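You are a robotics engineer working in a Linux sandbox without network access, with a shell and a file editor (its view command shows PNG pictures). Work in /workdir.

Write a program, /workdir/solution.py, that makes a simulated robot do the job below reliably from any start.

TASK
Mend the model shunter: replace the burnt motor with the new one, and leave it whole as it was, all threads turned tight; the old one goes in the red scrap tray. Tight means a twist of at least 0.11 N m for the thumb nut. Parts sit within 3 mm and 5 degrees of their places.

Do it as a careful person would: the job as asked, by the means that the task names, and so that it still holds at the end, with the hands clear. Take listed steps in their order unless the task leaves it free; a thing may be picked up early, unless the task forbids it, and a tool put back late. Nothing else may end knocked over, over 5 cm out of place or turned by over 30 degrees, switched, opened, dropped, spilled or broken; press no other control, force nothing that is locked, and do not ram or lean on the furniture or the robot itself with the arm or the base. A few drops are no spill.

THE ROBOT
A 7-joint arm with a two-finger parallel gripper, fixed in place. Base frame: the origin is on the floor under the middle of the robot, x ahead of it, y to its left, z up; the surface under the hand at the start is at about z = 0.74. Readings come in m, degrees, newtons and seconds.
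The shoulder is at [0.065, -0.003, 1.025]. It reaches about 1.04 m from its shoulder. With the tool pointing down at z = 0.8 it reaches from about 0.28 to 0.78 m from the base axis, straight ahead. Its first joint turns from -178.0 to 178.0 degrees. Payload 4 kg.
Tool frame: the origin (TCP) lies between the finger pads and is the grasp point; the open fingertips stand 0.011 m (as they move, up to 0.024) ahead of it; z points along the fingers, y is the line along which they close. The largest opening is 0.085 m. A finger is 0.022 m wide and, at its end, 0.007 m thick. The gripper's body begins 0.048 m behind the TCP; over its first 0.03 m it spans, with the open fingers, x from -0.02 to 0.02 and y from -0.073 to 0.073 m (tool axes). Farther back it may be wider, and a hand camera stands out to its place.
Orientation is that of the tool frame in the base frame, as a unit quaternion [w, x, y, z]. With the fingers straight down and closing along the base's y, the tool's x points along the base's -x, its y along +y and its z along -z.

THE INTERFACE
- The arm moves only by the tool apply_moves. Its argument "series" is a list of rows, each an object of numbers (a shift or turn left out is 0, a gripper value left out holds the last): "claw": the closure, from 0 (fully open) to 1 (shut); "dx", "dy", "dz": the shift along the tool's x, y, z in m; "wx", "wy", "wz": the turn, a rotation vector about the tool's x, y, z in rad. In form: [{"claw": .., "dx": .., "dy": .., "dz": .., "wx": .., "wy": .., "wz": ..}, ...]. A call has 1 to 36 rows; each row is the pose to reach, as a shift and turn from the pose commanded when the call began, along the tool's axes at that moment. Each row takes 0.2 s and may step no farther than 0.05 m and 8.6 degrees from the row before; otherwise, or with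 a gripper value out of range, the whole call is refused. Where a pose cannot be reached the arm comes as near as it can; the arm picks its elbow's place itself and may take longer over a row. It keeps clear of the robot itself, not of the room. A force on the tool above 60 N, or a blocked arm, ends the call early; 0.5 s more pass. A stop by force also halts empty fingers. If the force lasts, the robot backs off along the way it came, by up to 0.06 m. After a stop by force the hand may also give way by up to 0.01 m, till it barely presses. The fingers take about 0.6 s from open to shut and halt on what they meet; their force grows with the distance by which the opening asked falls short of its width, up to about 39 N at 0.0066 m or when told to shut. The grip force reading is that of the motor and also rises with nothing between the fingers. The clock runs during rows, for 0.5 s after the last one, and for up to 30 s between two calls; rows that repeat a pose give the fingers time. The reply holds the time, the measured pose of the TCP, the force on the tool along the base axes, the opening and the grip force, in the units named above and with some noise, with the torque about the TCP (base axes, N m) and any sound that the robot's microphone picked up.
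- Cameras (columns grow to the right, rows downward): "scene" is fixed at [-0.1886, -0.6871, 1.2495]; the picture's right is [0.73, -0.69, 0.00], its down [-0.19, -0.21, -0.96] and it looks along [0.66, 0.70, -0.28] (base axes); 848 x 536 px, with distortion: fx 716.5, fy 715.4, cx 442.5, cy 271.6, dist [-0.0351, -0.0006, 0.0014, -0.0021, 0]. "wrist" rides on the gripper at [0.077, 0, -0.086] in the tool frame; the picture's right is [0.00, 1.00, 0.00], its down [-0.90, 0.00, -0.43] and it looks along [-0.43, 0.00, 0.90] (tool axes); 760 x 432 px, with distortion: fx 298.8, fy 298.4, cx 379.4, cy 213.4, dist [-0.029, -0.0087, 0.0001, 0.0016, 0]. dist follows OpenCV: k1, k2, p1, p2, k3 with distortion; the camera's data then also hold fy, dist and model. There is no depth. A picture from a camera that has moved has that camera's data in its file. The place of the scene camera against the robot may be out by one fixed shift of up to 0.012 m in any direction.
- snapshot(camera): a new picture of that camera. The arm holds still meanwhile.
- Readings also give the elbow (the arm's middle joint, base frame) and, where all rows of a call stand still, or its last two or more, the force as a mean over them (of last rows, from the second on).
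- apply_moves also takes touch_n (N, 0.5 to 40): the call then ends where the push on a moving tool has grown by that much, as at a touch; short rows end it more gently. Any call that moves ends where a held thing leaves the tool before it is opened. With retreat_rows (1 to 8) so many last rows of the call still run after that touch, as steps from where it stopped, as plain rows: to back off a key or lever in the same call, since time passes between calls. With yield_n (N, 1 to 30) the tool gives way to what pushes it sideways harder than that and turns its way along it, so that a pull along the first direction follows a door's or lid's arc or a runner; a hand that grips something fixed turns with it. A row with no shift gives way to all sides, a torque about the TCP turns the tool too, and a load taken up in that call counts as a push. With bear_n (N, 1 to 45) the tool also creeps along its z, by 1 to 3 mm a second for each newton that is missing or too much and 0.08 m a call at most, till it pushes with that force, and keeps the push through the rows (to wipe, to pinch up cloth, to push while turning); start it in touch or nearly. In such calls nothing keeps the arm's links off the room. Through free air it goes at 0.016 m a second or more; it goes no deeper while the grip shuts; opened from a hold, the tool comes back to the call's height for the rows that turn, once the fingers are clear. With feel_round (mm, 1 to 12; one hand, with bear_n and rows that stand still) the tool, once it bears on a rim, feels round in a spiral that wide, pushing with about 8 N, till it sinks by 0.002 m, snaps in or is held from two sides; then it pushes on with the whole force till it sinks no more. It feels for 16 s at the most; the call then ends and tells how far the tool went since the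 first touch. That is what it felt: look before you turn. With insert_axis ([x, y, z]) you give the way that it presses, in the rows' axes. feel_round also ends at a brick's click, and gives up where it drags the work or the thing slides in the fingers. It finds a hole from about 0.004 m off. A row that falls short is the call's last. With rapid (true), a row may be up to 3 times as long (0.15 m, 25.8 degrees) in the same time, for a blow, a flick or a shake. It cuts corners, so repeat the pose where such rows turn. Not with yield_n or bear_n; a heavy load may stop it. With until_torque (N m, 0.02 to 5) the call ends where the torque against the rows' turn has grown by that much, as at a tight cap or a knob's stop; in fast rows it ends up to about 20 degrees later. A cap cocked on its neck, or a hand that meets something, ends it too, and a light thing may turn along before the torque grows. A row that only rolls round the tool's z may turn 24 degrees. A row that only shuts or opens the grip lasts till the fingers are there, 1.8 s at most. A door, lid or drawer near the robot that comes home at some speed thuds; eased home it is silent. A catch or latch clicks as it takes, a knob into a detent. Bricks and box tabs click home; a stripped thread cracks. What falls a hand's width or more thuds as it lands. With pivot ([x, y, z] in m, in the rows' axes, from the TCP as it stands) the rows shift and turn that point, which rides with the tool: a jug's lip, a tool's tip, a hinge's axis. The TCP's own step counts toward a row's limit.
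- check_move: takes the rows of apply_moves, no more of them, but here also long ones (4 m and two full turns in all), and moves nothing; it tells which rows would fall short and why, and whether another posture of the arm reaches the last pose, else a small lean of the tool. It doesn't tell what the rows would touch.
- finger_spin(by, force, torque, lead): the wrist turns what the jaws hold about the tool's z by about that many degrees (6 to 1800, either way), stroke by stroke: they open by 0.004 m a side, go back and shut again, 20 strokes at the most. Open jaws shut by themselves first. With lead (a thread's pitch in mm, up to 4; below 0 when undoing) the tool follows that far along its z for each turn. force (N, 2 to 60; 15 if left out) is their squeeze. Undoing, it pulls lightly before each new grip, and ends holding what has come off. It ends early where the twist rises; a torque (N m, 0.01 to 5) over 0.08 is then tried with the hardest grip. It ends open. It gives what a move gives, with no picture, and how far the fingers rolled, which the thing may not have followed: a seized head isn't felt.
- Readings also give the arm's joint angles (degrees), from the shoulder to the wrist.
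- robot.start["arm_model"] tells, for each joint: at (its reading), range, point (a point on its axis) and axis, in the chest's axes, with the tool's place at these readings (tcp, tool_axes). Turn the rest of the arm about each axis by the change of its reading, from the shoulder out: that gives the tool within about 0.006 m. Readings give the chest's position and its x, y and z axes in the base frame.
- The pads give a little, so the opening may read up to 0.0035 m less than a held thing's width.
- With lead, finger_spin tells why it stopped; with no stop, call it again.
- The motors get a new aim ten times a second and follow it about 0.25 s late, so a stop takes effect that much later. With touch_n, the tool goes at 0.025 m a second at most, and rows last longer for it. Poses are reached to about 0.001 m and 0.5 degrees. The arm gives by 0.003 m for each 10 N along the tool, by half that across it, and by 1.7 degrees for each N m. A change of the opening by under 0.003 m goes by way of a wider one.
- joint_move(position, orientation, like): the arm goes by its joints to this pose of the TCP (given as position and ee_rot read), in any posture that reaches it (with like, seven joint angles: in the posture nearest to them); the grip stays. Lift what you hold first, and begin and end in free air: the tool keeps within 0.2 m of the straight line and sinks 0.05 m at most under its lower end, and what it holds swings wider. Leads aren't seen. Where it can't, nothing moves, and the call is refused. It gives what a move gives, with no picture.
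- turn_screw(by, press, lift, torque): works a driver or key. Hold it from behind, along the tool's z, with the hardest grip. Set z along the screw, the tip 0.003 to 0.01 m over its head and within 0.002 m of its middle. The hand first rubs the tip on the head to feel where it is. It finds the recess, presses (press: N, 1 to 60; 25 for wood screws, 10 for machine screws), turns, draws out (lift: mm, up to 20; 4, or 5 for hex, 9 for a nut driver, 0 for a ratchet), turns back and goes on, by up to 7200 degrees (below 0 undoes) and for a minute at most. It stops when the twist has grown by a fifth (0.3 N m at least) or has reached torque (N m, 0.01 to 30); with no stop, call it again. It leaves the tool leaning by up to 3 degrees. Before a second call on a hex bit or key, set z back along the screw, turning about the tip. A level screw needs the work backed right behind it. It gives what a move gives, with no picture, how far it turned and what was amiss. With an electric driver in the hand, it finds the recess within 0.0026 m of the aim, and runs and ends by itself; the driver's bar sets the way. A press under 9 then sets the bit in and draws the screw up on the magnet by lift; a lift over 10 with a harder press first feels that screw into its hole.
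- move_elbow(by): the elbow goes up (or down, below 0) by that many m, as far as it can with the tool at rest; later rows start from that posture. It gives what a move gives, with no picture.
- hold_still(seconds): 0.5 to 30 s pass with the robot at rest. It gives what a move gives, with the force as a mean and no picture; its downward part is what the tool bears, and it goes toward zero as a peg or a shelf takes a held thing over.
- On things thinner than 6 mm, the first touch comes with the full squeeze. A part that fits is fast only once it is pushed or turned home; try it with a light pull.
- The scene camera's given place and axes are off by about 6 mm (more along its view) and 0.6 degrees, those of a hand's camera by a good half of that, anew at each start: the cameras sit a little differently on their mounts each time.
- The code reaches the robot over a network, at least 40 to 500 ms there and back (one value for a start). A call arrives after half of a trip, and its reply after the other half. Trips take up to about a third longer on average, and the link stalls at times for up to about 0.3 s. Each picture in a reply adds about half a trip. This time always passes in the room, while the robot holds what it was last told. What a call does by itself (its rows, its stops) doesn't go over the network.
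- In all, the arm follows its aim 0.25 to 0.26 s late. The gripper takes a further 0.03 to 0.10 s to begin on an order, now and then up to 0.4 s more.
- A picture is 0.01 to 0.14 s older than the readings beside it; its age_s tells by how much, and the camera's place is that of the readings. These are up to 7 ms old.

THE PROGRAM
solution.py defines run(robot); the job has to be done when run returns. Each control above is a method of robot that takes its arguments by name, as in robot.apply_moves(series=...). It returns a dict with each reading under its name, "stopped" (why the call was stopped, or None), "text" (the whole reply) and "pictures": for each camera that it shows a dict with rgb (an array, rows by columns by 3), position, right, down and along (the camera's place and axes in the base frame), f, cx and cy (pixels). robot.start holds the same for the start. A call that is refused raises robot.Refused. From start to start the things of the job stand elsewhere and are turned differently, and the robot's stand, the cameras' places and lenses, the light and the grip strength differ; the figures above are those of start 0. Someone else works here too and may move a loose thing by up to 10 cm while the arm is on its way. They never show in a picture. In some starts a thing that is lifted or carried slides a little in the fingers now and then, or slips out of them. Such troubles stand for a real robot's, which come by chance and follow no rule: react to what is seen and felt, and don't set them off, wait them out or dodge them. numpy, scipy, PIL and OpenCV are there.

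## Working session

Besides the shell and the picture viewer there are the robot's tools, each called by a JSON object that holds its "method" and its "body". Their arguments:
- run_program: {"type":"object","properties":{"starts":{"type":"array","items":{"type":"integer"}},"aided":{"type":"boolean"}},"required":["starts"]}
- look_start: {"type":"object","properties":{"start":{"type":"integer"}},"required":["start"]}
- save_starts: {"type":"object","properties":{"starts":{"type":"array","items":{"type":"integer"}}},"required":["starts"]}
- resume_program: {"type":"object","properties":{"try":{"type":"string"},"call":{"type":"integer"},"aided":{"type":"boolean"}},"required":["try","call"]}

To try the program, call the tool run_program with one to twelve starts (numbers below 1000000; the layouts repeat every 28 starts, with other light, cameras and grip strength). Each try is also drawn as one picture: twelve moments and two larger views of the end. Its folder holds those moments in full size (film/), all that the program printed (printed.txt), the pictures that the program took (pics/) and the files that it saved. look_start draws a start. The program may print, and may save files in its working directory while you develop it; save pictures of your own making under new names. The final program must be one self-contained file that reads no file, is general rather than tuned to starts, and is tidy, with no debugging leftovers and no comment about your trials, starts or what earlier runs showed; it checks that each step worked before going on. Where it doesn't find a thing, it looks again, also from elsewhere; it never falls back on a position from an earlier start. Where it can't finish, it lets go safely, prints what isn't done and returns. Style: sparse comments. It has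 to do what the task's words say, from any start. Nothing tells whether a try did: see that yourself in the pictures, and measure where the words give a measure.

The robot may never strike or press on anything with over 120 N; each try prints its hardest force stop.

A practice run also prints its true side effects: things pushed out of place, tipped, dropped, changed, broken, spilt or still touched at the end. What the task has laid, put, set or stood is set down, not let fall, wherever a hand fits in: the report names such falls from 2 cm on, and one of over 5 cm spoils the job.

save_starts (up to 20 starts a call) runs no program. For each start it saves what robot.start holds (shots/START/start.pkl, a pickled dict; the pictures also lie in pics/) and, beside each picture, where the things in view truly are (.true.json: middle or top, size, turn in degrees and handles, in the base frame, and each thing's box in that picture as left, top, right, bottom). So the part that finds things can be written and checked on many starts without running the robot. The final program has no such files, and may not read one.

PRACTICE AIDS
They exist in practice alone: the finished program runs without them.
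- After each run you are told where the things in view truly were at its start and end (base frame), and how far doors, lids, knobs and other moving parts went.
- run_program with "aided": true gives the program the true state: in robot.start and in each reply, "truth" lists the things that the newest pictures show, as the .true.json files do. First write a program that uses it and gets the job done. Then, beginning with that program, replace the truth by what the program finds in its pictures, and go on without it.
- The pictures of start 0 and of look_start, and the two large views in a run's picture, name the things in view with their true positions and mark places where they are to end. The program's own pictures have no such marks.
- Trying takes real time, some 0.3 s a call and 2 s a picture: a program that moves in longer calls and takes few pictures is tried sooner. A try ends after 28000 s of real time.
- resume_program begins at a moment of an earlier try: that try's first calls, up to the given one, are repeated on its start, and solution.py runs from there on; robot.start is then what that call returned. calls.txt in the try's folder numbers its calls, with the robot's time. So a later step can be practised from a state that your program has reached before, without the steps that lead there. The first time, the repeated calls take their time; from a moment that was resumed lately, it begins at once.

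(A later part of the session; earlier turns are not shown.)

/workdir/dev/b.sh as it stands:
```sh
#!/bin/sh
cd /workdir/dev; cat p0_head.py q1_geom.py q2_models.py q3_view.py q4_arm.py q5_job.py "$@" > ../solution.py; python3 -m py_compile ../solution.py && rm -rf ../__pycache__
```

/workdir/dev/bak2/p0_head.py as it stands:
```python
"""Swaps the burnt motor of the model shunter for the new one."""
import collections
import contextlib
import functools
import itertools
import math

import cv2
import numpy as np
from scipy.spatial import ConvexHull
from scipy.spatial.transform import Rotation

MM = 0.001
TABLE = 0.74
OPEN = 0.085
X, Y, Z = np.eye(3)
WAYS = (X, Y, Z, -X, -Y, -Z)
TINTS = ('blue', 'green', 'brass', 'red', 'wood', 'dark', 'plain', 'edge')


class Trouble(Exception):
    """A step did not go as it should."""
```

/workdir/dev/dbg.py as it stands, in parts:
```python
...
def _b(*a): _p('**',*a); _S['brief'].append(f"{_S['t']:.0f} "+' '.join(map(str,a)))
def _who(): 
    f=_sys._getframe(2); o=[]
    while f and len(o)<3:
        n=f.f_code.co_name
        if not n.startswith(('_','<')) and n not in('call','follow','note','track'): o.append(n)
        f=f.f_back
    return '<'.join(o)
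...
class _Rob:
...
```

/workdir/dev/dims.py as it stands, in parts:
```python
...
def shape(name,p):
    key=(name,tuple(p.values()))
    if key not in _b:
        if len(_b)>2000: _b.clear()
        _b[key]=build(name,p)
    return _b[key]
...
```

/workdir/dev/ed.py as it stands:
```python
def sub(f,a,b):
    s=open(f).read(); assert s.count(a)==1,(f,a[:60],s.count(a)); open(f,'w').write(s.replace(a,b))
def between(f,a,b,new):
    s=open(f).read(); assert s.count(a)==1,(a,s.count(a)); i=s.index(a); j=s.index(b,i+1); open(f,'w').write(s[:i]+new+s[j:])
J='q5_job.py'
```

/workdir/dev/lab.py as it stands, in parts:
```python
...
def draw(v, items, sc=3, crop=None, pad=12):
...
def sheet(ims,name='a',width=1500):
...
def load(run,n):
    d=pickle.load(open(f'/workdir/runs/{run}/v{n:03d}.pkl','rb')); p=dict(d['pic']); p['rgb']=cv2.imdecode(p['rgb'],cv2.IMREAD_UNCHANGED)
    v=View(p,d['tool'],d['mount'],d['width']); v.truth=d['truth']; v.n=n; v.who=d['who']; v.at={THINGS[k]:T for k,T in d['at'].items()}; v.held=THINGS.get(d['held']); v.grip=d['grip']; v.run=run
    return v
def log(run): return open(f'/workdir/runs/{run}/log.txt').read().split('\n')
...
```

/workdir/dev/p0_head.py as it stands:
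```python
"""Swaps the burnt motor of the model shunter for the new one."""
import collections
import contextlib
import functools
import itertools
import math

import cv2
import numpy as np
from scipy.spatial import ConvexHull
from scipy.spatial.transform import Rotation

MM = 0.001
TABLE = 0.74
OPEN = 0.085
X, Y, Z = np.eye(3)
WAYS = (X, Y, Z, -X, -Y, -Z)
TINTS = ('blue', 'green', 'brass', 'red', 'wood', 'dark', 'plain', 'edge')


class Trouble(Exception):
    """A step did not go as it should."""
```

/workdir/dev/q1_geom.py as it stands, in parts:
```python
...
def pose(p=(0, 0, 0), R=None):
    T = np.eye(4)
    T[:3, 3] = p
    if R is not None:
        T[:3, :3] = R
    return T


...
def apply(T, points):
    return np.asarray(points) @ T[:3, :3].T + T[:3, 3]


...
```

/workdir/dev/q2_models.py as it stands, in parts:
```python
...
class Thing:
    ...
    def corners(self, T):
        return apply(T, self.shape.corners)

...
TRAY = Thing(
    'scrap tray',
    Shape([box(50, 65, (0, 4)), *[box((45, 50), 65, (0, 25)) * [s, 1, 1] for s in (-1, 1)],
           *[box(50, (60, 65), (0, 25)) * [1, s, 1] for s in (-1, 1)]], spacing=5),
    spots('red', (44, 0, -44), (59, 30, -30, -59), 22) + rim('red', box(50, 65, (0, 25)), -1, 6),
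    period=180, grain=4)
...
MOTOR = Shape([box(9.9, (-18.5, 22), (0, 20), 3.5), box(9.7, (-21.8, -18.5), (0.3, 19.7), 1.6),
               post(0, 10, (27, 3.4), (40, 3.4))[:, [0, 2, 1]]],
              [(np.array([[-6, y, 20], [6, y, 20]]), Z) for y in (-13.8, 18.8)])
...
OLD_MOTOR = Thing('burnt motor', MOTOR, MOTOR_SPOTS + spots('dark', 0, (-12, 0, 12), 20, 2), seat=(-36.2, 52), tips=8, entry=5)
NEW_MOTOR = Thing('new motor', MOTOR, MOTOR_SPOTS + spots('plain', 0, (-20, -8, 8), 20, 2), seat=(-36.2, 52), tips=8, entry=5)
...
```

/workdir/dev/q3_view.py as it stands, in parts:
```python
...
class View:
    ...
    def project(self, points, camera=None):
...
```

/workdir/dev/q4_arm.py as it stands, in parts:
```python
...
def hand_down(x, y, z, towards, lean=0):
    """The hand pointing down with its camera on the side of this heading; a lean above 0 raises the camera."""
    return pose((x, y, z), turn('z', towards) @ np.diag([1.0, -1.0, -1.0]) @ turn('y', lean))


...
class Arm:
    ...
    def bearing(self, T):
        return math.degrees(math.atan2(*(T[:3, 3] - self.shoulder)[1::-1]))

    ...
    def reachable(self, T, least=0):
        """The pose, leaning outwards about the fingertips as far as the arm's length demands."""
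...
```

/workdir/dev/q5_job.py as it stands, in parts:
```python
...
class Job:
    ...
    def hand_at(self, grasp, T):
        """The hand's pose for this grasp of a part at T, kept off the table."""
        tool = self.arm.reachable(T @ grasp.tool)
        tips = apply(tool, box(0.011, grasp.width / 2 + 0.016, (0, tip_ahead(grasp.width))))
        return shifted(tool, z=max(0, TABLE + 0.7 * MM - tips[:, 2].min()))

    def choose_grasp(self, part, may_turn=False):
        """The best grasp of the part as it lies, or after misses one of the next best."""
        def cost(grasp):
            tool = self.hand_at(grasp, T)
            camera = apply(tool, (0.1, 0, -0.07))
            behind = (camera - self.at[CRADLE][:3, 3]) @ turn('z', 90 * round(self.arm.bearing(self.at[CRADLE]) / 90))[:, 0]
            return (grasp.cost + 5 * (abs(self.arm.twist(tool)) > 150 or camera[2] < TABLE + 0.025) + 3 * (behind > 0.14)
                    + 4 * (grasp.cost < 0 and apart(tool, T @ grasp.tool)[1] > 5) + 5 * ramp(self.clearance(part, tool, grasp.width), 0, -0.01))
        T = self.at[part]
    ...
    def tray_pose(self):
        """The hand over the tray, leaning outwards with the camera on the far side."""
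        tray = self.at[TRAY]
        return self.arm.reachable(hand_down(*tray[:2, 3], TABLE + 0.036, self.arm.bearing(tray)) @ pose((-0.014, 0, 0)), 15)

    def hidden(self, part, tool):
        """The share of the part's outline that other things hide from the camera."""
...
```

{"method": "run_program", "body": {"starts": [16,17,18,20,22,23,24,27,29,35,41,53], "aided": true}}

```text
start 16: the program ran to its end; ended at 1391 s after 747 calls; force stops 0; side effects: none; picture: runs/022_start16/film.png
truly, at the start (base frame, m): new motor middle [0.669, -0.157, 0.75], turned 33.0 degrees; long bonnet middle [0.705, 0.001, 0.824], turned -90.0 degrees; shunter cab middle [0.705, 0.091, 0.829], turned -90.0 degrees; red scrap tray top [0.738, 0.352, 0.744], turned -107.0 degrees; scrap tray middle [0.738, 0.352, 0.752], turned -107.0 degrees; shunter chassis middle [0.705, 0.03, 0.798], turned -90.0 degrees
truly, at the end (base frame, m): long bonnet middle [0.704, 0.0, 0.824], turned -90.0 degrees; shunter cab middle [0.705, 0.09, 0.829], turned -90.0 degrees; burnt motor middle [0.731, 0.349, 0.754], turned -152.0 degrees; red scrap tray top [0.738, 0.352, 0.744], turned -107.0 degrees; shunter chassis middle [0.705, 0.03, 0.798], turned -90.0 degrees; service cradle middle [0.705, 0.03, 0.762], turned -90.0 degrees
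The shunter is mended.
361 TROUBLE in draw_out the thumb nut slipped out
520 TROUBLE in park the arm was stopped: stopped in row 18: the held thing left the tool; the commanded pose is now the measured one
961 TROUBLE in reach_for the thumb nut has moved
1244 TIGHTEN True -0.01 [0.01, 0.04, -0.1]
time 1390.8 real 1290 looks 122

start 17: the program ran to its end; ended at 1379 s after 730 calls; force stops 0; side effects: none; picture: runs/022_start17/film.png
truly, at the start (base frame, m): new motor middle [0.71, -0.115, 0.75], turned 40.0 degrees; long bonnet middle [0.705, 0.051, 0.824], turned -90.0 degrees; shunter cab middle [0.705, 0.141, 0.829], turned -90.0 degrees; red scrap tray top [0.72, 0.367, 0.744], turned -95.0 degrees; shunter chassis middle [0.705, 0.08, 0.798], turned -90.0 degrees; service cradle middle [0.705, 0.08, 0.762], turned -90.0 degrees
truly, at the end (base frame, m): long bonnet middle [0.706, 0.051, 0.824], turned -90.0 degrees; shunter cab middle [0.705, 0.14, 0.829], turned -90.0 degrees; burnt motor middle [0.712, 0.365, 0.754], turned -151.0 degrees; red scrap tray top [0.72, 0.367, 0.744], turned -95.0 degrees; shunter chassis middle [0.705, 0.08, 0.798], turned -90.0 degrees; service cradle middle [0.705, 0.08, 0.762], turned -90.0 degrees
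The shunter is mended.
435 TROUBLE in draw_out the ballast weight slipped out
871 TROUBLE in draw_out the ballast weight slipped out
1226 TIGHTEN True -0.06 [0.03, 0.04, -0.09]
time 1378.8 real 1287 looks 112

start 18: the program ran to its end; ended at 1244 s after 621 calls; force stops 0; side effects: none; picture: runs/022_start18/film.png
truly, at the start (base frame, m): new motor middle [0.635, -0.24, 0.75], turned 138.0 degrees; long bonnet middle [0.705, 0.051, 0.824], turned -90.0 degrees; shunter cab middle [0.705, 0.141, 0.829], turned -90.0 degrees; red scrap tray top [0.703, 0.381, 0.744], turned -119.0 degrees
truly, at the end (base frame, m): long bonnet middle [0.706, 0.051, 0.824], turned -90.0 degrees; shunter cab middle [0.706, 0.141, 0.829], turned -90.0 degrees; burnt motor middle [0.696, 0.379, 0.754], turned -149.0 degrees; red scrap tray top [0.703, 0.381, 0.744], turned -119.0 degrees; shunter chassis middle [0.706, 0.08, 0.798], turned -90.0 degrees; service cradle middle [0.705, 0.08, 0.762], turned -90.0 degrees; spares board middle [0.749, -0.235, 0.743], turned -111.0 degrees
The shunter is mended.
1083 TIGHTEN True -0.06 [0.0, 0.01, -0.1]
time 1244.2 real 1116 looks 98

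start 20: the program ran to its end; ended at 1191 s after 609 calls; force stops 0; side effects: none; picture: runs/022_start20/film.png
truly, at the start (base frame, m): new motor middle [0.746, -0.008, 0.75], turned 66.0 degrees; long bonnet middle [0.655, 0.101, 0.824], turned -90.0 degrees; shunter cab middle [0.655, 0.191, 0.829], turned -90.0 degrees; red scrap tray top [0.696, 0.408, 0.744], turned -92.0 degrees
truly, at the end (base frame, m): long bonnet middle [0.656, 0.101, 0.824], turned -90.0 degrees; shunter cab middle [0.656, 0.19, 0.829], turned -90.0 degrees; burnt motor middle [0.689, 0.405, 0.754], turned -147.0 degrees; red scrap tray top [0.696, 0.408, 0.744], turned -92.0 degrees; shunter chassis middle [0.656, 0.129, 0.798], turned -90.0 degrees; service cradle middle [0.655, 0.13, 0.762], turned -90.0 degrees; spares board middle [0.678, -0.173, 0.743], turned -72.0 degrees
The shunter is mended.
1034 TIGHTEN True -0.05 [-0.03, -0.01, -0.07]
time 1191.3 real 1081 looks 98

start 22: the program ran to its end; ended at 1101 s after 615 calls; force stops 0; side effects: none; picture: runs/022_start22/film.png
truly, at the start (base frame, m): new motor middle [0.754, -0.177, 0.756], turned -71.0 degrees; long bonnet middle [0.705, 0.051, 0.824], turned -90.0 degrees; shunter cab middle [0.705, 0.141, 0.829], turned -90.0 degrees; red scrap tray top [0.711, 0.386, 0.744], turned -80.0 degrees
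truly, at the end (base frame, m): long bonnet middle [0.705, 0.051, 0.824], turned -90.0 degrees; shunter cab middle [0.705, 0.141, 0.829], turned -90.0 degrees; burnt motor middle [0.703, 0.382, 0.754], turned -149.0 degrees; red scrap tray top [0.711, 0.386, 0.744], turned -80.0 degrees; shunter chassis middle [0.705, 0.08, 0.798], turned -90.0 degrees; service cradle middle [0.705, 0.08, 0.762], turned -90.0 degrees
The shunter is mended.
956 TIGHTEN True -0.05 [0.0, 0.04, -0.11]
time 1100.6 real 1070 looks 100

start 23: the program ran to its end; ended at 1045 s after 623 calls; force stops 0; side effects: none; picture: runs/022_start23/film.png
truly, at the start (base frame, m): new motor middle [0.695, -0.193, 0.756], turned -19.0 degrees; long bonnet middle [0.705, 0.101, 0.824], turned -90.0 degrees; shunter cab middle [0.705, 0.191, 0.829], turned -90.0 degrees; red scrap tray top [0.761, 0.424, 0.744], turned -112.0 degrees; shunter chassis middle [0.705, 0.13, 0.798], turned -90.0 degrees
truly, at the end (base frame, m): long bonnet middle [0.706, 0.101, 0.824], turned -90.0 degrees; shunter cab middle [0.706, 0.19, 0.829], turned -90.0 degrees; burnt motor middle [0.753, 0.421, 0.754], turned -149.0 degrees; shunter chassis middle [0.706, 0.129, 0.798], turned -90.0 degrees; service cradle middle [0.705, 0.13, 0.762], turned -90.0 degrees; spares board middle [0.754, -0.16, 0.743], turned -87.0 degrees
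The shunter is mended.
910 TIGHTEN True -0.05 [-0.02, -0.05, -0.05]
time 1044.9 real 1011 looks 102

start 24: the program ran to its end; ended at 1047 s after 604 calls; force stops 0; side effects: none; picture: runs/022_start24/film.png
truly, at the start (base frame, m): new motor middle [0.67, -0.101, 0.756], turned 143.0 degrees; long bonnet middle [0.655, 0.101, 0.824], turned -90.0 degrees; shunter cab middle [0.655, 0.191, 0.829], turned -90.0 degrees; red scrap tray top [0.667, 0.455, 0.744], turned -124.0 degrees; shunter chassis middle [0.655, 0.13, 0.798], turned -90.0 degrees; scrap tray middle [0.667, 0.455, 0.752], turned -124.0 degrees; service cradle middle [0.655, 0.13, 0.762], turned -90.0 degrees
truly, at the end (base frame, m): long bonnet middle [0.656, 0.101, 0.824], turned -90.0 degrees; shunter cab middle [0.656, 0.19, 0.829], turned -89.0 degrees; burnt motor middle [0.661, 0.452, 0.754], turned -143.0 degrees; shunter chassis middle [0.656, 0.13, 0.798], turned -90.0 degrees; service cradle middle [0.655, 0.13, 0.762], turned -90.0 degrees; spares board middle [0.644, -0.138, 0.743], turned -82.0 degrees
The shunter is mended.
906 TIGHTEN True -0.06 [0.0, 0.01, -0.15]
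time 1046.9 real 1023 looks 98

start 27: the program ran to its end; ended at 689 s after 472 calls; force stops 0; side effects: none; picture: runs/022_start27/film.png
truly, at the start (base frame, m): new motor middle [0.665, -0.233, 0.75], turned -36.0 degrees; long bonnet middle [0.705, -0.049, 0.824], turned -90.0 degrees; shunter cab middle [0.705, 0.041, 0.829], turned -90.0 degrees; red scrap tray top [0.791, 0.298, 0.744], turned -82.0 degrees; scrap tray middle [0.791, 0.298, 0.752], turned -82.0 degrees
truly, at the end (base frame, m): new motor middle [0.665, -0.233, 0.75], turned -36.0 degrees; circuit board middle [0.56, -0.161, 0.757], turned -90.0 degrees; ballast weight middle [0.56, -0.16, 0.745], turned -90.0 degrees; long bonnet middle [0.511, 0.061, 0.772], turned -90.0 degrees; thumb nut middle [0.569, -0.07, 0.746], turned 92.0 degrees; shunter cab middle [0.53, 0.227, 0.777], turned -90.0 degrees; burnt motor middle [0.766, 0.274, 0.763], turned 7.0 degrees; red scrap tray top [0.791, 0.298, 0.744], turned -82.0 degrees; shunter chassis middle [0.706, -0.02, 0.798], turned -90.0 degrees; service cradle middle [0.705, -0.02, 0.762], turned -90.0 degrees; shunter leaflet middle [0.958, -0.021, 0.873], turned -92.0 degrees; spares board middle [0.786, -0.325, 0.743], turned -107.0 degrees; scrap tray middle [0.791, 0.298, 0.752], turned -82.0 degrees
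Stopped: the burnt motor did not get to the tray (a place is out of reach). Not done: burnt motor to the tray, new motor to the seat, circuit board to the seat, ballast weight to the seat, thumb nut to the seat, bonnet to the seat, cab to the seat
487 heard thud
487 TROUBLE in scrap the arm was stopped: stopped in row 24: the held thing left the tool; the commanded pose is now the measured one
573 TROUBLE in choose_grasp a place is out of reach
586 TROUBLE in choose_grasp a place is out of reach
596 TROUBLE in choose_grasp a place is out of reach
606 TROUBLE in choose_grasp a place is out of reach
615 TROUBLE in choose_grasp a place is out of reach
624 TROUBLE in choose_grasp a place is out of reach
634 TROUBLE in choose_grasp a place is out of reach
644 TROUBLE in choose_grasp a place is out of reach
653 TROUBLE in choose_grasp a place is out of reach
662 TROUBLE in choose_grasp a place is out of reach
672 TROUBLE in choose_grasp a place is out of reach
682 TROUBLE in choose_grasp a place is out of reach
686 TROUBLE in bring the burnt motor did not get to the tray (a place is out of reach)
time 689.0 real 721 looks 84

start 29: the program ran to its end; ended at 1516 s after 728 calls; force stops 0; side effects: none; picture: runs/022_start29/film.png
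truly, at the start (base frame, m): new motor middle [0.626, -0.016, 0.75], turned 22.0 degrees; long bonnet middle [0.655, 0.151, 0.824], turned -90.0 degrees; shunter cab middle [0.655, 0.241, 0.829], turned -90.0 degrees; red scrap tray top [0.706, 0.439, 0.744], turned -122.0 degrees; shunter chassis middle [0.655, 0.18, 0.798], turned -90.0 degrees; service cradle middle [0.655, 0.18, 0.762], turned -90.0 degrees; scrap tray middle [0.706, 0.439, 0.752], turned -122.0 degrees
truly, at the end (base frame, m): long bonnet middle [0.655, 0.151, 0.824], turned -90.0 degrees; shunter cab middle [0.655, 0.24, 0.829], turned -90.0 degrees; burnt motor middle [0.7, 0.437, 0.754], turned -146.0 degrees; red scrap tray top [0.706, 0.439, 0.744], turned -122.0 degrees; shunter chassis middle [0.655, 0.18, 0.798], turned -90.0 degrees; service cradle middle [0.655, 0.18, 0.762], turned -90.0 degrees; spares board middle [0.746, -0.088, 0.743], turned -88.0 degrees
The shunter is mended.
1244 TIGHTEN True -0.06 [0.04, 0.03, -0.09]
1367 TROUBLE in reach_for the cab has moved
time 1516.2 real 1283 looks 115

start 35: the program ran to its end; ended at 1173 s after 596 calls; force stops 0; side effects: none; picture: runs/022_start35/film.png
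truly, at the start (base frame, m): new motor middle [0.693, -0.178, 0.756], turned -68.0 degrees; long bonnet middle [0.705, 0.051, 0.824], turned -90.0 degrees; shunter cab middle [0.705, 0.141, 0.829], turned -90.0 degrees; red scrap tray top [0.734, 0.313, 0.744], turned -101.0 degrees
truly, at the end (base frame, m): long bonnet middle [0.705, 0.051, 0.824], turned -89.0 degrees; shunter cab middle [0.705, 0.141, 0.829], turned -89.0 degrees; burnt motor middle [0.725, 0.311, 0.754], turned -155.0 degrees; red scrap tray top [0.734, 0.313, 0.744], turned -101.0 degrees; shunter chassis middle [0.705, 0.08, 0.798], turned -90.0 degrees; service cradle middle [0.705, 0.08, 0.762], turned -90.0 degrees; spares board middle [0.749, -0.208, 0.743], turned -85.0 degrees
The shunter is mended.
1010 TIGHTEN True -0.05 [-0.07, 0.0, -0.05]
time 1173.2 real 1065 looks 94

start 41: the program ran to its end; ended at 1199 s after 649 calls; force stops 0; side effects: none; picture: runs/022_start41/film.png
truly, at the start (base frame, m): new motor middle [0.746, -0.088, 0.756], turned 155.0 degrees; long bonnet middle [0.655, 0.151, 0.824], turned -90.0 degrees; shunter cab middle [0.655, 0.241, 0.829], turned -90.0 degrees; red scrap tray top [0.658, 0.477, 0.744], turned -112.0 degrees; shunter chassis middle [0.655, 0.18, 0.798], turned -90.0 degrees; service cradle middle [0.655, 0.18, 0.762], turned -90.0 degrees; spares board middle [0.687, -0.079, 0.743], turned -102.0 degrees
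truly, at the end (base frame, m): long bonnet middle [0.655, 0.151, 0.824], turned -90.0 degrees; shunter cab middle [0.656, 0.241, 0.829], turned -90.0 degrees; burnt motor middle [0.651, 0.47, 0.754], turned -142.0 degrees; red scrap tray top [0.658, 0.477, 0.744], turned -112.0 degrees; shunter chassis middle [0.656, 0.18, 0.798], turned -90.0 degrees; spares board middle [0.687, -0.079, 0.743], turned -102.0 degrees; service cradle middle [0.655, 0.18, 0.762], turned -90.0 degrees
The shunter is mended.
1042 TIGHTEN True -0.06 [-0.02, 0.03, 0.0]
time 1198.5 real 1130 looks 104

start 53: the program ran to its end; ended at 1377 s after 666 calls; force stops 0; side effects: none; picture: runs/022_start53/film.png
truly, at the start (base frame, m): new motor middle [0.559, -0.111, 0.75], turned -6.0 degrees; long bonnet middle [0.655, 0.051, 0.824], turned -90.0 degrees; shunter cab middle [0.655, 0.141, 0.829], turned -90.0 degrees; red scrap tray top [0.743, 0.383, 0.744], turned -92.0 degrees; shunter chassis middle [0.655, 0.08, 0.798], turned -90.0 degrees; spares board middle [0.68, -0.208, 0.743], turned -108.0 degrees; service cradle middle [0.655, 0.08, 0.762], turned -90.0 degrees
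truly, at the end (base frame, m): long bonnet middle [0.655, 0.05, 0.824], turned -90.0 degrees; shunter cab middle [0.655, 0.14, 0.829], turned -90.0 degrees; burnt motor middle [0.738, 0.379, 0.754], turned -151.0 degrees; red scrap tray top [0.743, 0.383, 0.744], turned -92.0 degrees; shunter chassis middle [0.655, 0.08, 0.798], turned -90.0 degrees; service cradle middle [0.655, 0.08, 0.762], turned -90.0 degrees; spares board middle [0.68, -0.208, 0.743], turned -108.0 degrees; shunter leaflet middle [0.892, 0.042, 0.873], turned -95.0 degrees
The shunter is mended.
1203 TIGHTEN True -0.06 [-0.03, 0.02, -0.06]
time 1376.8 real 1203 looks 104
```

```bash
cd /workdir/dev; grep -n "LOOK\|SEEN\|HUNTED\|TROUBLE\|GRASP" ../runs/022_start27/log.txt | awk -F: '$1>0' | sed -n '/left the tool/,$p' | head -24 | cut -c1-190; python3 - <<'E'
exec(open('lab.py').read())
v=load('022_start27',84); print(v.truth.get('burnt motor'))
E
```

```text
553: 487.1 #310 ** TROUBLE in scrap the arm was stopped: stopped in row 24: the held thing left the tool; the commanded pose is now the measured one
562: 496.4 #317 LOOK 49 look_twice<inspect_shunter<bring
565: 499.2 #320 LOOK 50 look_twice<inspect_shunter<bring
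569: 499.2 #320 GRASP burnt motor up [0. 0. 1.] cost 0.0 w 19.8 [ 0.    0.   32.33]
572: 505.4 #323 LOOK 51 look_twice<inspect<bring
575: 508.2 #326 LOOK 52 look_twice<inspect<bring
589: 508.2 #326 GRASP burnt motor up [0. 0. 1.] cost 0.1 w 19.8 [ 0.    0.   32.33]
592: 516.3 #329 LOOK 53 look_twice<inspect<bring
595: 519.3 #332 LOOK 54 look_twice<inspect<bring
608: 519.3 #332 SEEN table burnt motor [720.2, 177.2, 740.0] h119.0 t0.0 ERR [0.3, -0.2, -0.0] 0.0 truetilt 180 | chassis [705.3, -20.1, 740.0] h-0.1 t0.0 ERR [-0.7, -0.1, -0.0] -0.1 truetil
610: 519.3 #332 GRASP burnt motor up [0. 0. 1.] cost 0.1 w 19.8 [ 0.    0.   32.33]
618: 533.9 #338 LOOK 55 reach_for<take<bring
626: 542.7 #344 LOOK 56 take<bring<mend
632: 547.5 #347 LOOK 57 scrap<bring<mend
637: 551.4 #350 LOOK 58 scrap<bring<mend
647: 557.2 #355 GRASP burnt motor up [0. 0. 1.] cost 0.54 w 19.8 [ 0.    9.11 34.68]
651: 560.7 #359 LOOK 59 look_twice<inspect<bring
654: 563.5 #362 LOOK 60 look_twice<inspect<bring
666: 563.5 #362 GRASP burnt motor up [0. 0. 1.] cost 0.94 w 19.8 [ 0.   26.42 34.68]
669: 570.1 #365 LOOK 61 look_twice<inspect<bring
672: 573.3 #368 LOOK 62 look_twice<inspect<bring
677: 573.3 #368 SEEN astray burnt motor [771.4, 274.8, 749.8] h97.5 t16.6 ERR [-3.7, -0.3, 5.8] 0.5 truetilt 90 | chassis [705.3, -20.1, 740.0] h-0.1 t0.0 ERR [-0.7, -0.1, -0.0] -0.1 truetil
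679: 573.3 #368 ** TROUBLE in choose_grasp a place is out of reach
687: 583.8 #374 LOOK 63 look_twice<inspect_shunter<bring
None
```

```bash
cd /workdir/dev; sed -n '626,660p' ../runs/022_start27/log.txt | cut -c1-200; python3 - <<'E'
exec(open('lab.py').read())
ims=[]
for n in (53,58,61,62):
    v=load('022_start27',n); print(n,v.truth.get('burnt motor'))
    w=load('022_start27',n+2 if n!=58 else 58)
    ims.append(draw(v,[(MOTOR,w.at[OLD_MOTOR])],sc=2.2,pad=45))
sheet(ims)
E
```

```text
 542.7 #344 LOOK 56 take<bring<mend
 542.7 #344 >> check_hold burnt motor
 542.7 #344 HOLD True [-0.86  0.04 33.37] [  -0.    0. -180.] burnt motor [719.6, 175.9, 778.5] h119.1 t0.0 ERR [-0.4, -0.5, -0.5] 0.1 truetilt 180
 542.7 #344 >> scrap
 546.5 #345 glide<travel<scrap [720.8, 270.2, 890.3] h22.3 t14.9 F [0.6, -1.3, 0.3] T [0.01, 0.01, 0.0] w19.9 g25.1 j3=11 j7=6 
 547.5 #346 rest<look<scrap [720.8, 270.2, 890.1] h22.3 t15.0 F [0.04, 0.12, -0.56] T [0.0, 0.0, 0.01] w19.9 g24.8 j3=11 j7=6 
 547.5 #347 LOOK 57 scrap<bring<mend
 547.5 #347 >> find_tray
 547.5 #347    match belief<refine<find_tray [57] scrap tray [791.7, 298.5, 740.0] h9.9 t0.0 ERR [0.7, 0.5, 0.0] 1.9 truetilt 0 [0.35 0.95]
 550.4 #348 glide<travel<scrap [774.4, 292.4, 812.9] h22.3 t14.9 F [0.4, 0.3, -1.5] T [0.03, 0.0, -0.01] w19.9 g24.3 j3=10 j7=4 
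 551.4 #349 rest<look<scrap [774.3, 292.3, 813.9] h22.3 t15.0 F [0.02, -0.01, -0.57] T [0.0, 0.01, 0.01] w19.9 g25.3 j3=10 j7=4 
 551.4 #350 LOOK 58 scrap<bring<mend
 551.4 #350    match scrap<bring<mend [58] scrap tray [791.7, 298.5, 740.0] h9.9 t0.0 ERR [0.7, 0.5, 0.0] 1.9 truetilt 0 [0.31 0.86]
 551.4 #350 >> set_down
 552.5 #351 glide<go<set_down [773.5, 290.8, 803.3] h21.8 t15.1 F [0.3, -0.1, -0.7] T [0.02, -0.02, 0.0] w19.9 g25.0 j3=10 j7=4 
 553.5 #352 feel<set_down<scrap [773.6, 290.8, 802.8] h21.7 t15.0 F [-0.7, -0.7, 0.0] T [-0.01, 0.02, -0.02] w19.9 g24.9 j3=10 j7=4 stopped in row 2: the force on the tool changed by as much as was as
 554.5 #353 grip<let_go<set_down [773.5, 290.8, 802.7] h21.7 t15.0 F [-0.1, 0.16, 0.2] T [0.0, -0.05, 0.0] w37.6 g0.1 j3=10 j7=4 
 556.3 #354 feel<back_off<set_down [766.7, 288.6, 832.6] h21.7 t15.0 F [-0.7, -0.2, -0.4] T [0.01, 0.01, 0.0] w37.6 g0.2 j3=10 j7=4 
 557.2 #355 glide<go<back_off [766.7, 288.0, 879.7] h21.7 t15.0 F [0.0, -1.2, -0.3] T [0.02, 0.01, 0.01] w37.6 g0.0 j3=10 j7=3 
 557.2 #355 >> inspect burnt motor
 557.2 #355 >> choose_grasp burnt motor
 557.2 #355 GRASP burnt motor up [0. 0. 1.] cost 0.54 w 19.8 [ 0.    9.11 34.68]
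 558.3 #356 glide<go<travel [766.8, 288.7, 879.8] h21.7 t15.0 F [-0.2, 0.0, -0.2] T [-0.01, -0.01, 0.01] w37.6 g0.0 j3=10 j7=3 
 559.6 #357 glide<go<travel [794.3, 266.7, 878.3] h21.8 t15.2 F [-0.8, 0.1, -0.5] T [-0.04, -0.01, 0.03] w85.1 g0.0 j3=10 j7=5 
 560.7 #358 rest<look<look_twice [794.3, 266.7, 878.8] h21.8 t15.3 F [0.05, 0.07, 0.13] T [0.01, 0.01, 0.01] w85.1 g0.0 j3=10 j7=5 
 560.7 #359 LOOK 59 look_twice<inspect<bring
 562.4 #360 glide<go<travel [738.0, 308.0, 869.9] h21.8 t14.3 F [0.0, 0.2, 1.3] T [0.02, 0.0, -0.02] w85.1 g0.1 j3=10 j7=1 
 563.5 #361 rest<look<look_twice [737.9, 307.9, 868.6] h22.0 t14.2 F [0.16, -0.04, 0.06] T [-0.01, 0.0, 0.0] w85.1 g0.1 j3=10 j7=1 
 563.5 #362 LOOK 60 look_twice<inspect<bring
 563.5 #362    match belief<refine<inspect [59, 60] burnt motor [780.2, 293.7, 750.2] h104.6 t6.7 ERR [5.1, 18.6, 6.2] 7.6 truetilt 90 [0.19 0.52]
 563.5 #362    match belief<refine<inspect [59, 60] burnt motor [779.1, 292.9, 749.1] h103.4 t0.0 ERR [4.0, 17.8, 5.1] 6.4 truetilt 90 [0.19 0.55]
 563.5 #362    match belief<refine<inspect [59, 60] burnt motor [780.8, 294.0, 751.6] h104.6 t5.3 ERR [5.7, 18.9, 7.6] 7.6 truetilt 90 [0.2  0.57]
 563.5 #362    match belief<refine<inspect [59, 60] burnt motor [779.7, 293.3, 750.8] h103.5 t0.0 ERR [4.7, 18.2, 6.8] 6.5 truetilt 90 [0.19 0.57]
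 563.5 #362    match belief<refine<inspect [59, 60] burnt motor [772.7, 293.6, 748.4] h108.2 t0.6 ERR [-2.3, 18.4, 4.4] 11.2 truetilt 90 [0.18 0.37]
 563.5 #362    match belief<refine<inspect [59, 60] burnt motor [772.3, 294.3, 748.3] h107.9 t0.0 ERR [-2.8, 19.2, 4.3] 10.9 truetilt 90 [0.19 0.35]
53 {'name': 'burnt motor', 'centre': [0.712, 0.173, 0.75], 'size': [0.062, 0.02, 0.02], 'yaw': 29.0, 'tilt': 180, 'foot_top_z': [0.74, 0.76]}
58 {'name': 'burnt motor', 'centre': [0.771, 0.291, 0.787], 'size': [0.062, 0.02, 0.02], 'yaw': 22.0, 'tilt': 165, 'foot_top_z': [0.769, 0.805]}
61 {'name': 'burnt motor', 'centre': [0.766, 0.274, 0.763], 'size': [0.062, 0.02, 0.02], 'yaw': 7.0, 'tilt': 90, 'foot_top_z': [0.744, 0.781]}
62 {'name': 'burnt motor', 'centre': [0.766, 0.274, 0.763], 'size': [0.062, 0.02, 0.02], 'yaw': 7.0, 'tilt': 90, 'foot_top_z': [0.744, 0.781]}
```

View /workdir/v/a.png

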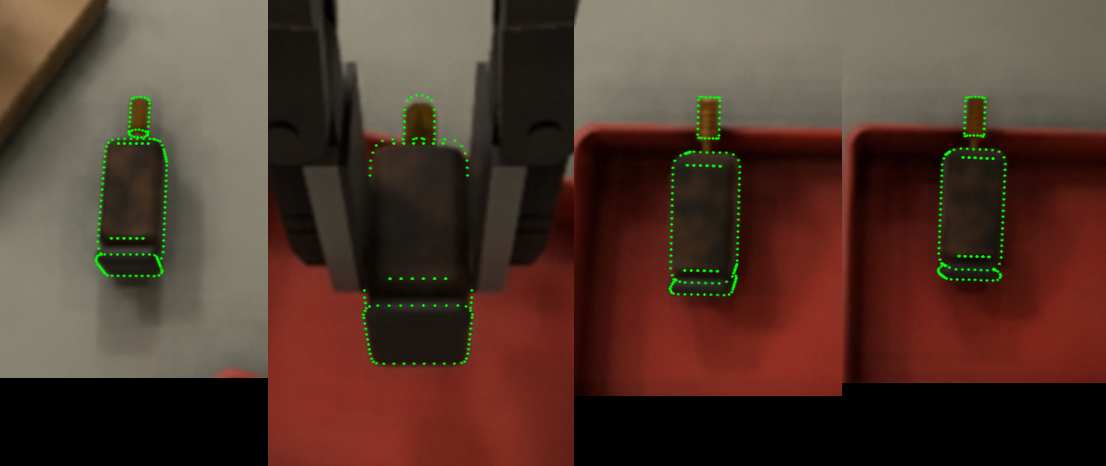

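```bash
cd /workdir/dev; python3 - <<'E'
exec(open('lab.py').read())
ims=[]
for r in ('022_start18','022_start22','022_start23'):
    L=log(r); ns=[int(l.split()[3]) for l in L if ' LOOK ' in l]
    k=0
    for n in ns:
        d=pickle.load(open(f'/workdir/runs/{r}/v{n:03d}.pkl','rb'))
        if 'new motor' not in d['at']: continue
        if np.linalg.norm(d['at']['new motor'][:3,3]-d['tool'][:3,3])<0.13 and d['held'] is None and d['at']['new motor'][2,3]<0.76:
            v=load(r,n); p=v.project(NEW_MOTOR.corners(v.at[NEW_MOTOR])); a=np.maximum(p.min(0)-8,0).astype(int); b=(p.max(0)+8).astype(int)
            im=v.rgb[a[1]:b[1],a[0]:b[0],::-1].clip(0,255).astype(np.uint8)[::-1,::-1]; s=330/im.shape[0]
            ims.append(cv2.resize(im,None,fx=s,fy=s,interpolation=cv2.INTER_CUBIC)); k+=1
            if k>=3: break
sheet(ims)
E
```

```text
(no output)
```

View /workdir/v/a.png

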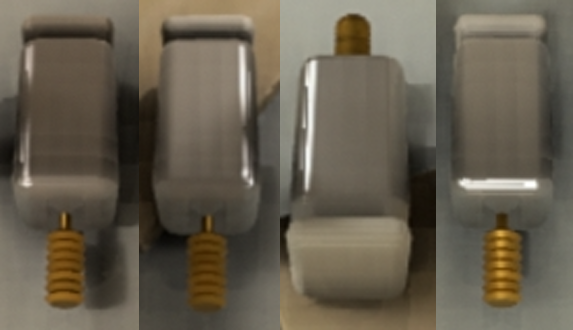

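```bash
cd /workdir/dev; mkdir -p bak3; cp p0_head.py q*.py dbg.py bak3/; cat > e.py <<'E'
exec(open('ed.py').read())
sub(J,"""        tray = self.at[TRAY]
        return self.arm.reachable(hand_down(*tray[:2, 3], TABLE + 0.036, self.arm.bearing(tray)) @ pose((-0.014, 0, 0)), 15)
""","""        tray = self.at[TRAY]
        short = 5 * MM + (apply(self.grip, self.held.shape.middle)[0] if self.held else 0)
        return self.arm.reachable(hand_down(*tray[:2, 3], TABLE + 0.036, self.arm.bearing(tray)) @ pose((-short, 0, 0)), 15)
""")
sub(J,"""        def cost(grasp):
            tool = self.hand_at(grasp, T)
""","""        def cost(grasp):
            try:
                tool = self.hand_at(grasp, T)
            except Trouble:
                return math.inf
""")
E
python3 e.py; cat > inj.py <<'E'

# ---- development only: drops on purpose
_LIMIT=4500
_init=Job.__init__
def _i(self,robot):
    _init(self,robot); _S['job']=self; _S['rng']=np.random.default_rng(int(robot.start['pictures']['wrist']['rgb'].sum())); _S['drops']=0
Job.__init__=_i
def _am(s,series,**k):
    j,rng=_S['job'],_S['rng']
    far=max(abs(series[-1][a]) for a in ('dx','dy','dz'))
    if j.held and j.arm.width>0.005 and 'claw' not in series[0] and 'touch_n' not in k and len(series)>=3 and far>0.004 and _S['drops']<3 and rng.random()<_P*(2 if len(series)>9 else 0.5):
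        n=int(rng.integers(1,len(series))); _S['drops']+=1
        rows=series[:n]+[dict(series[n],claw=max(0,1-(j.arm.width+0.02)/OPEN))]*2
        r=s._r.apply_moves(series=rows); r=dict(s._r.apply_moves(series=[dict(claw=1.0)])); r['stopped']='the held thing left the tool'; _S['calls']+=1
        _b('INJECT',j.held.name,_who(),np.round(r['position'],3)); return r
    return s._r.apply_moves(series=series,**k)
_P=0.08
_Rob.apply_moves=_am
E
./b.sh dbg.py inj.py
```

```text
(no output)
```

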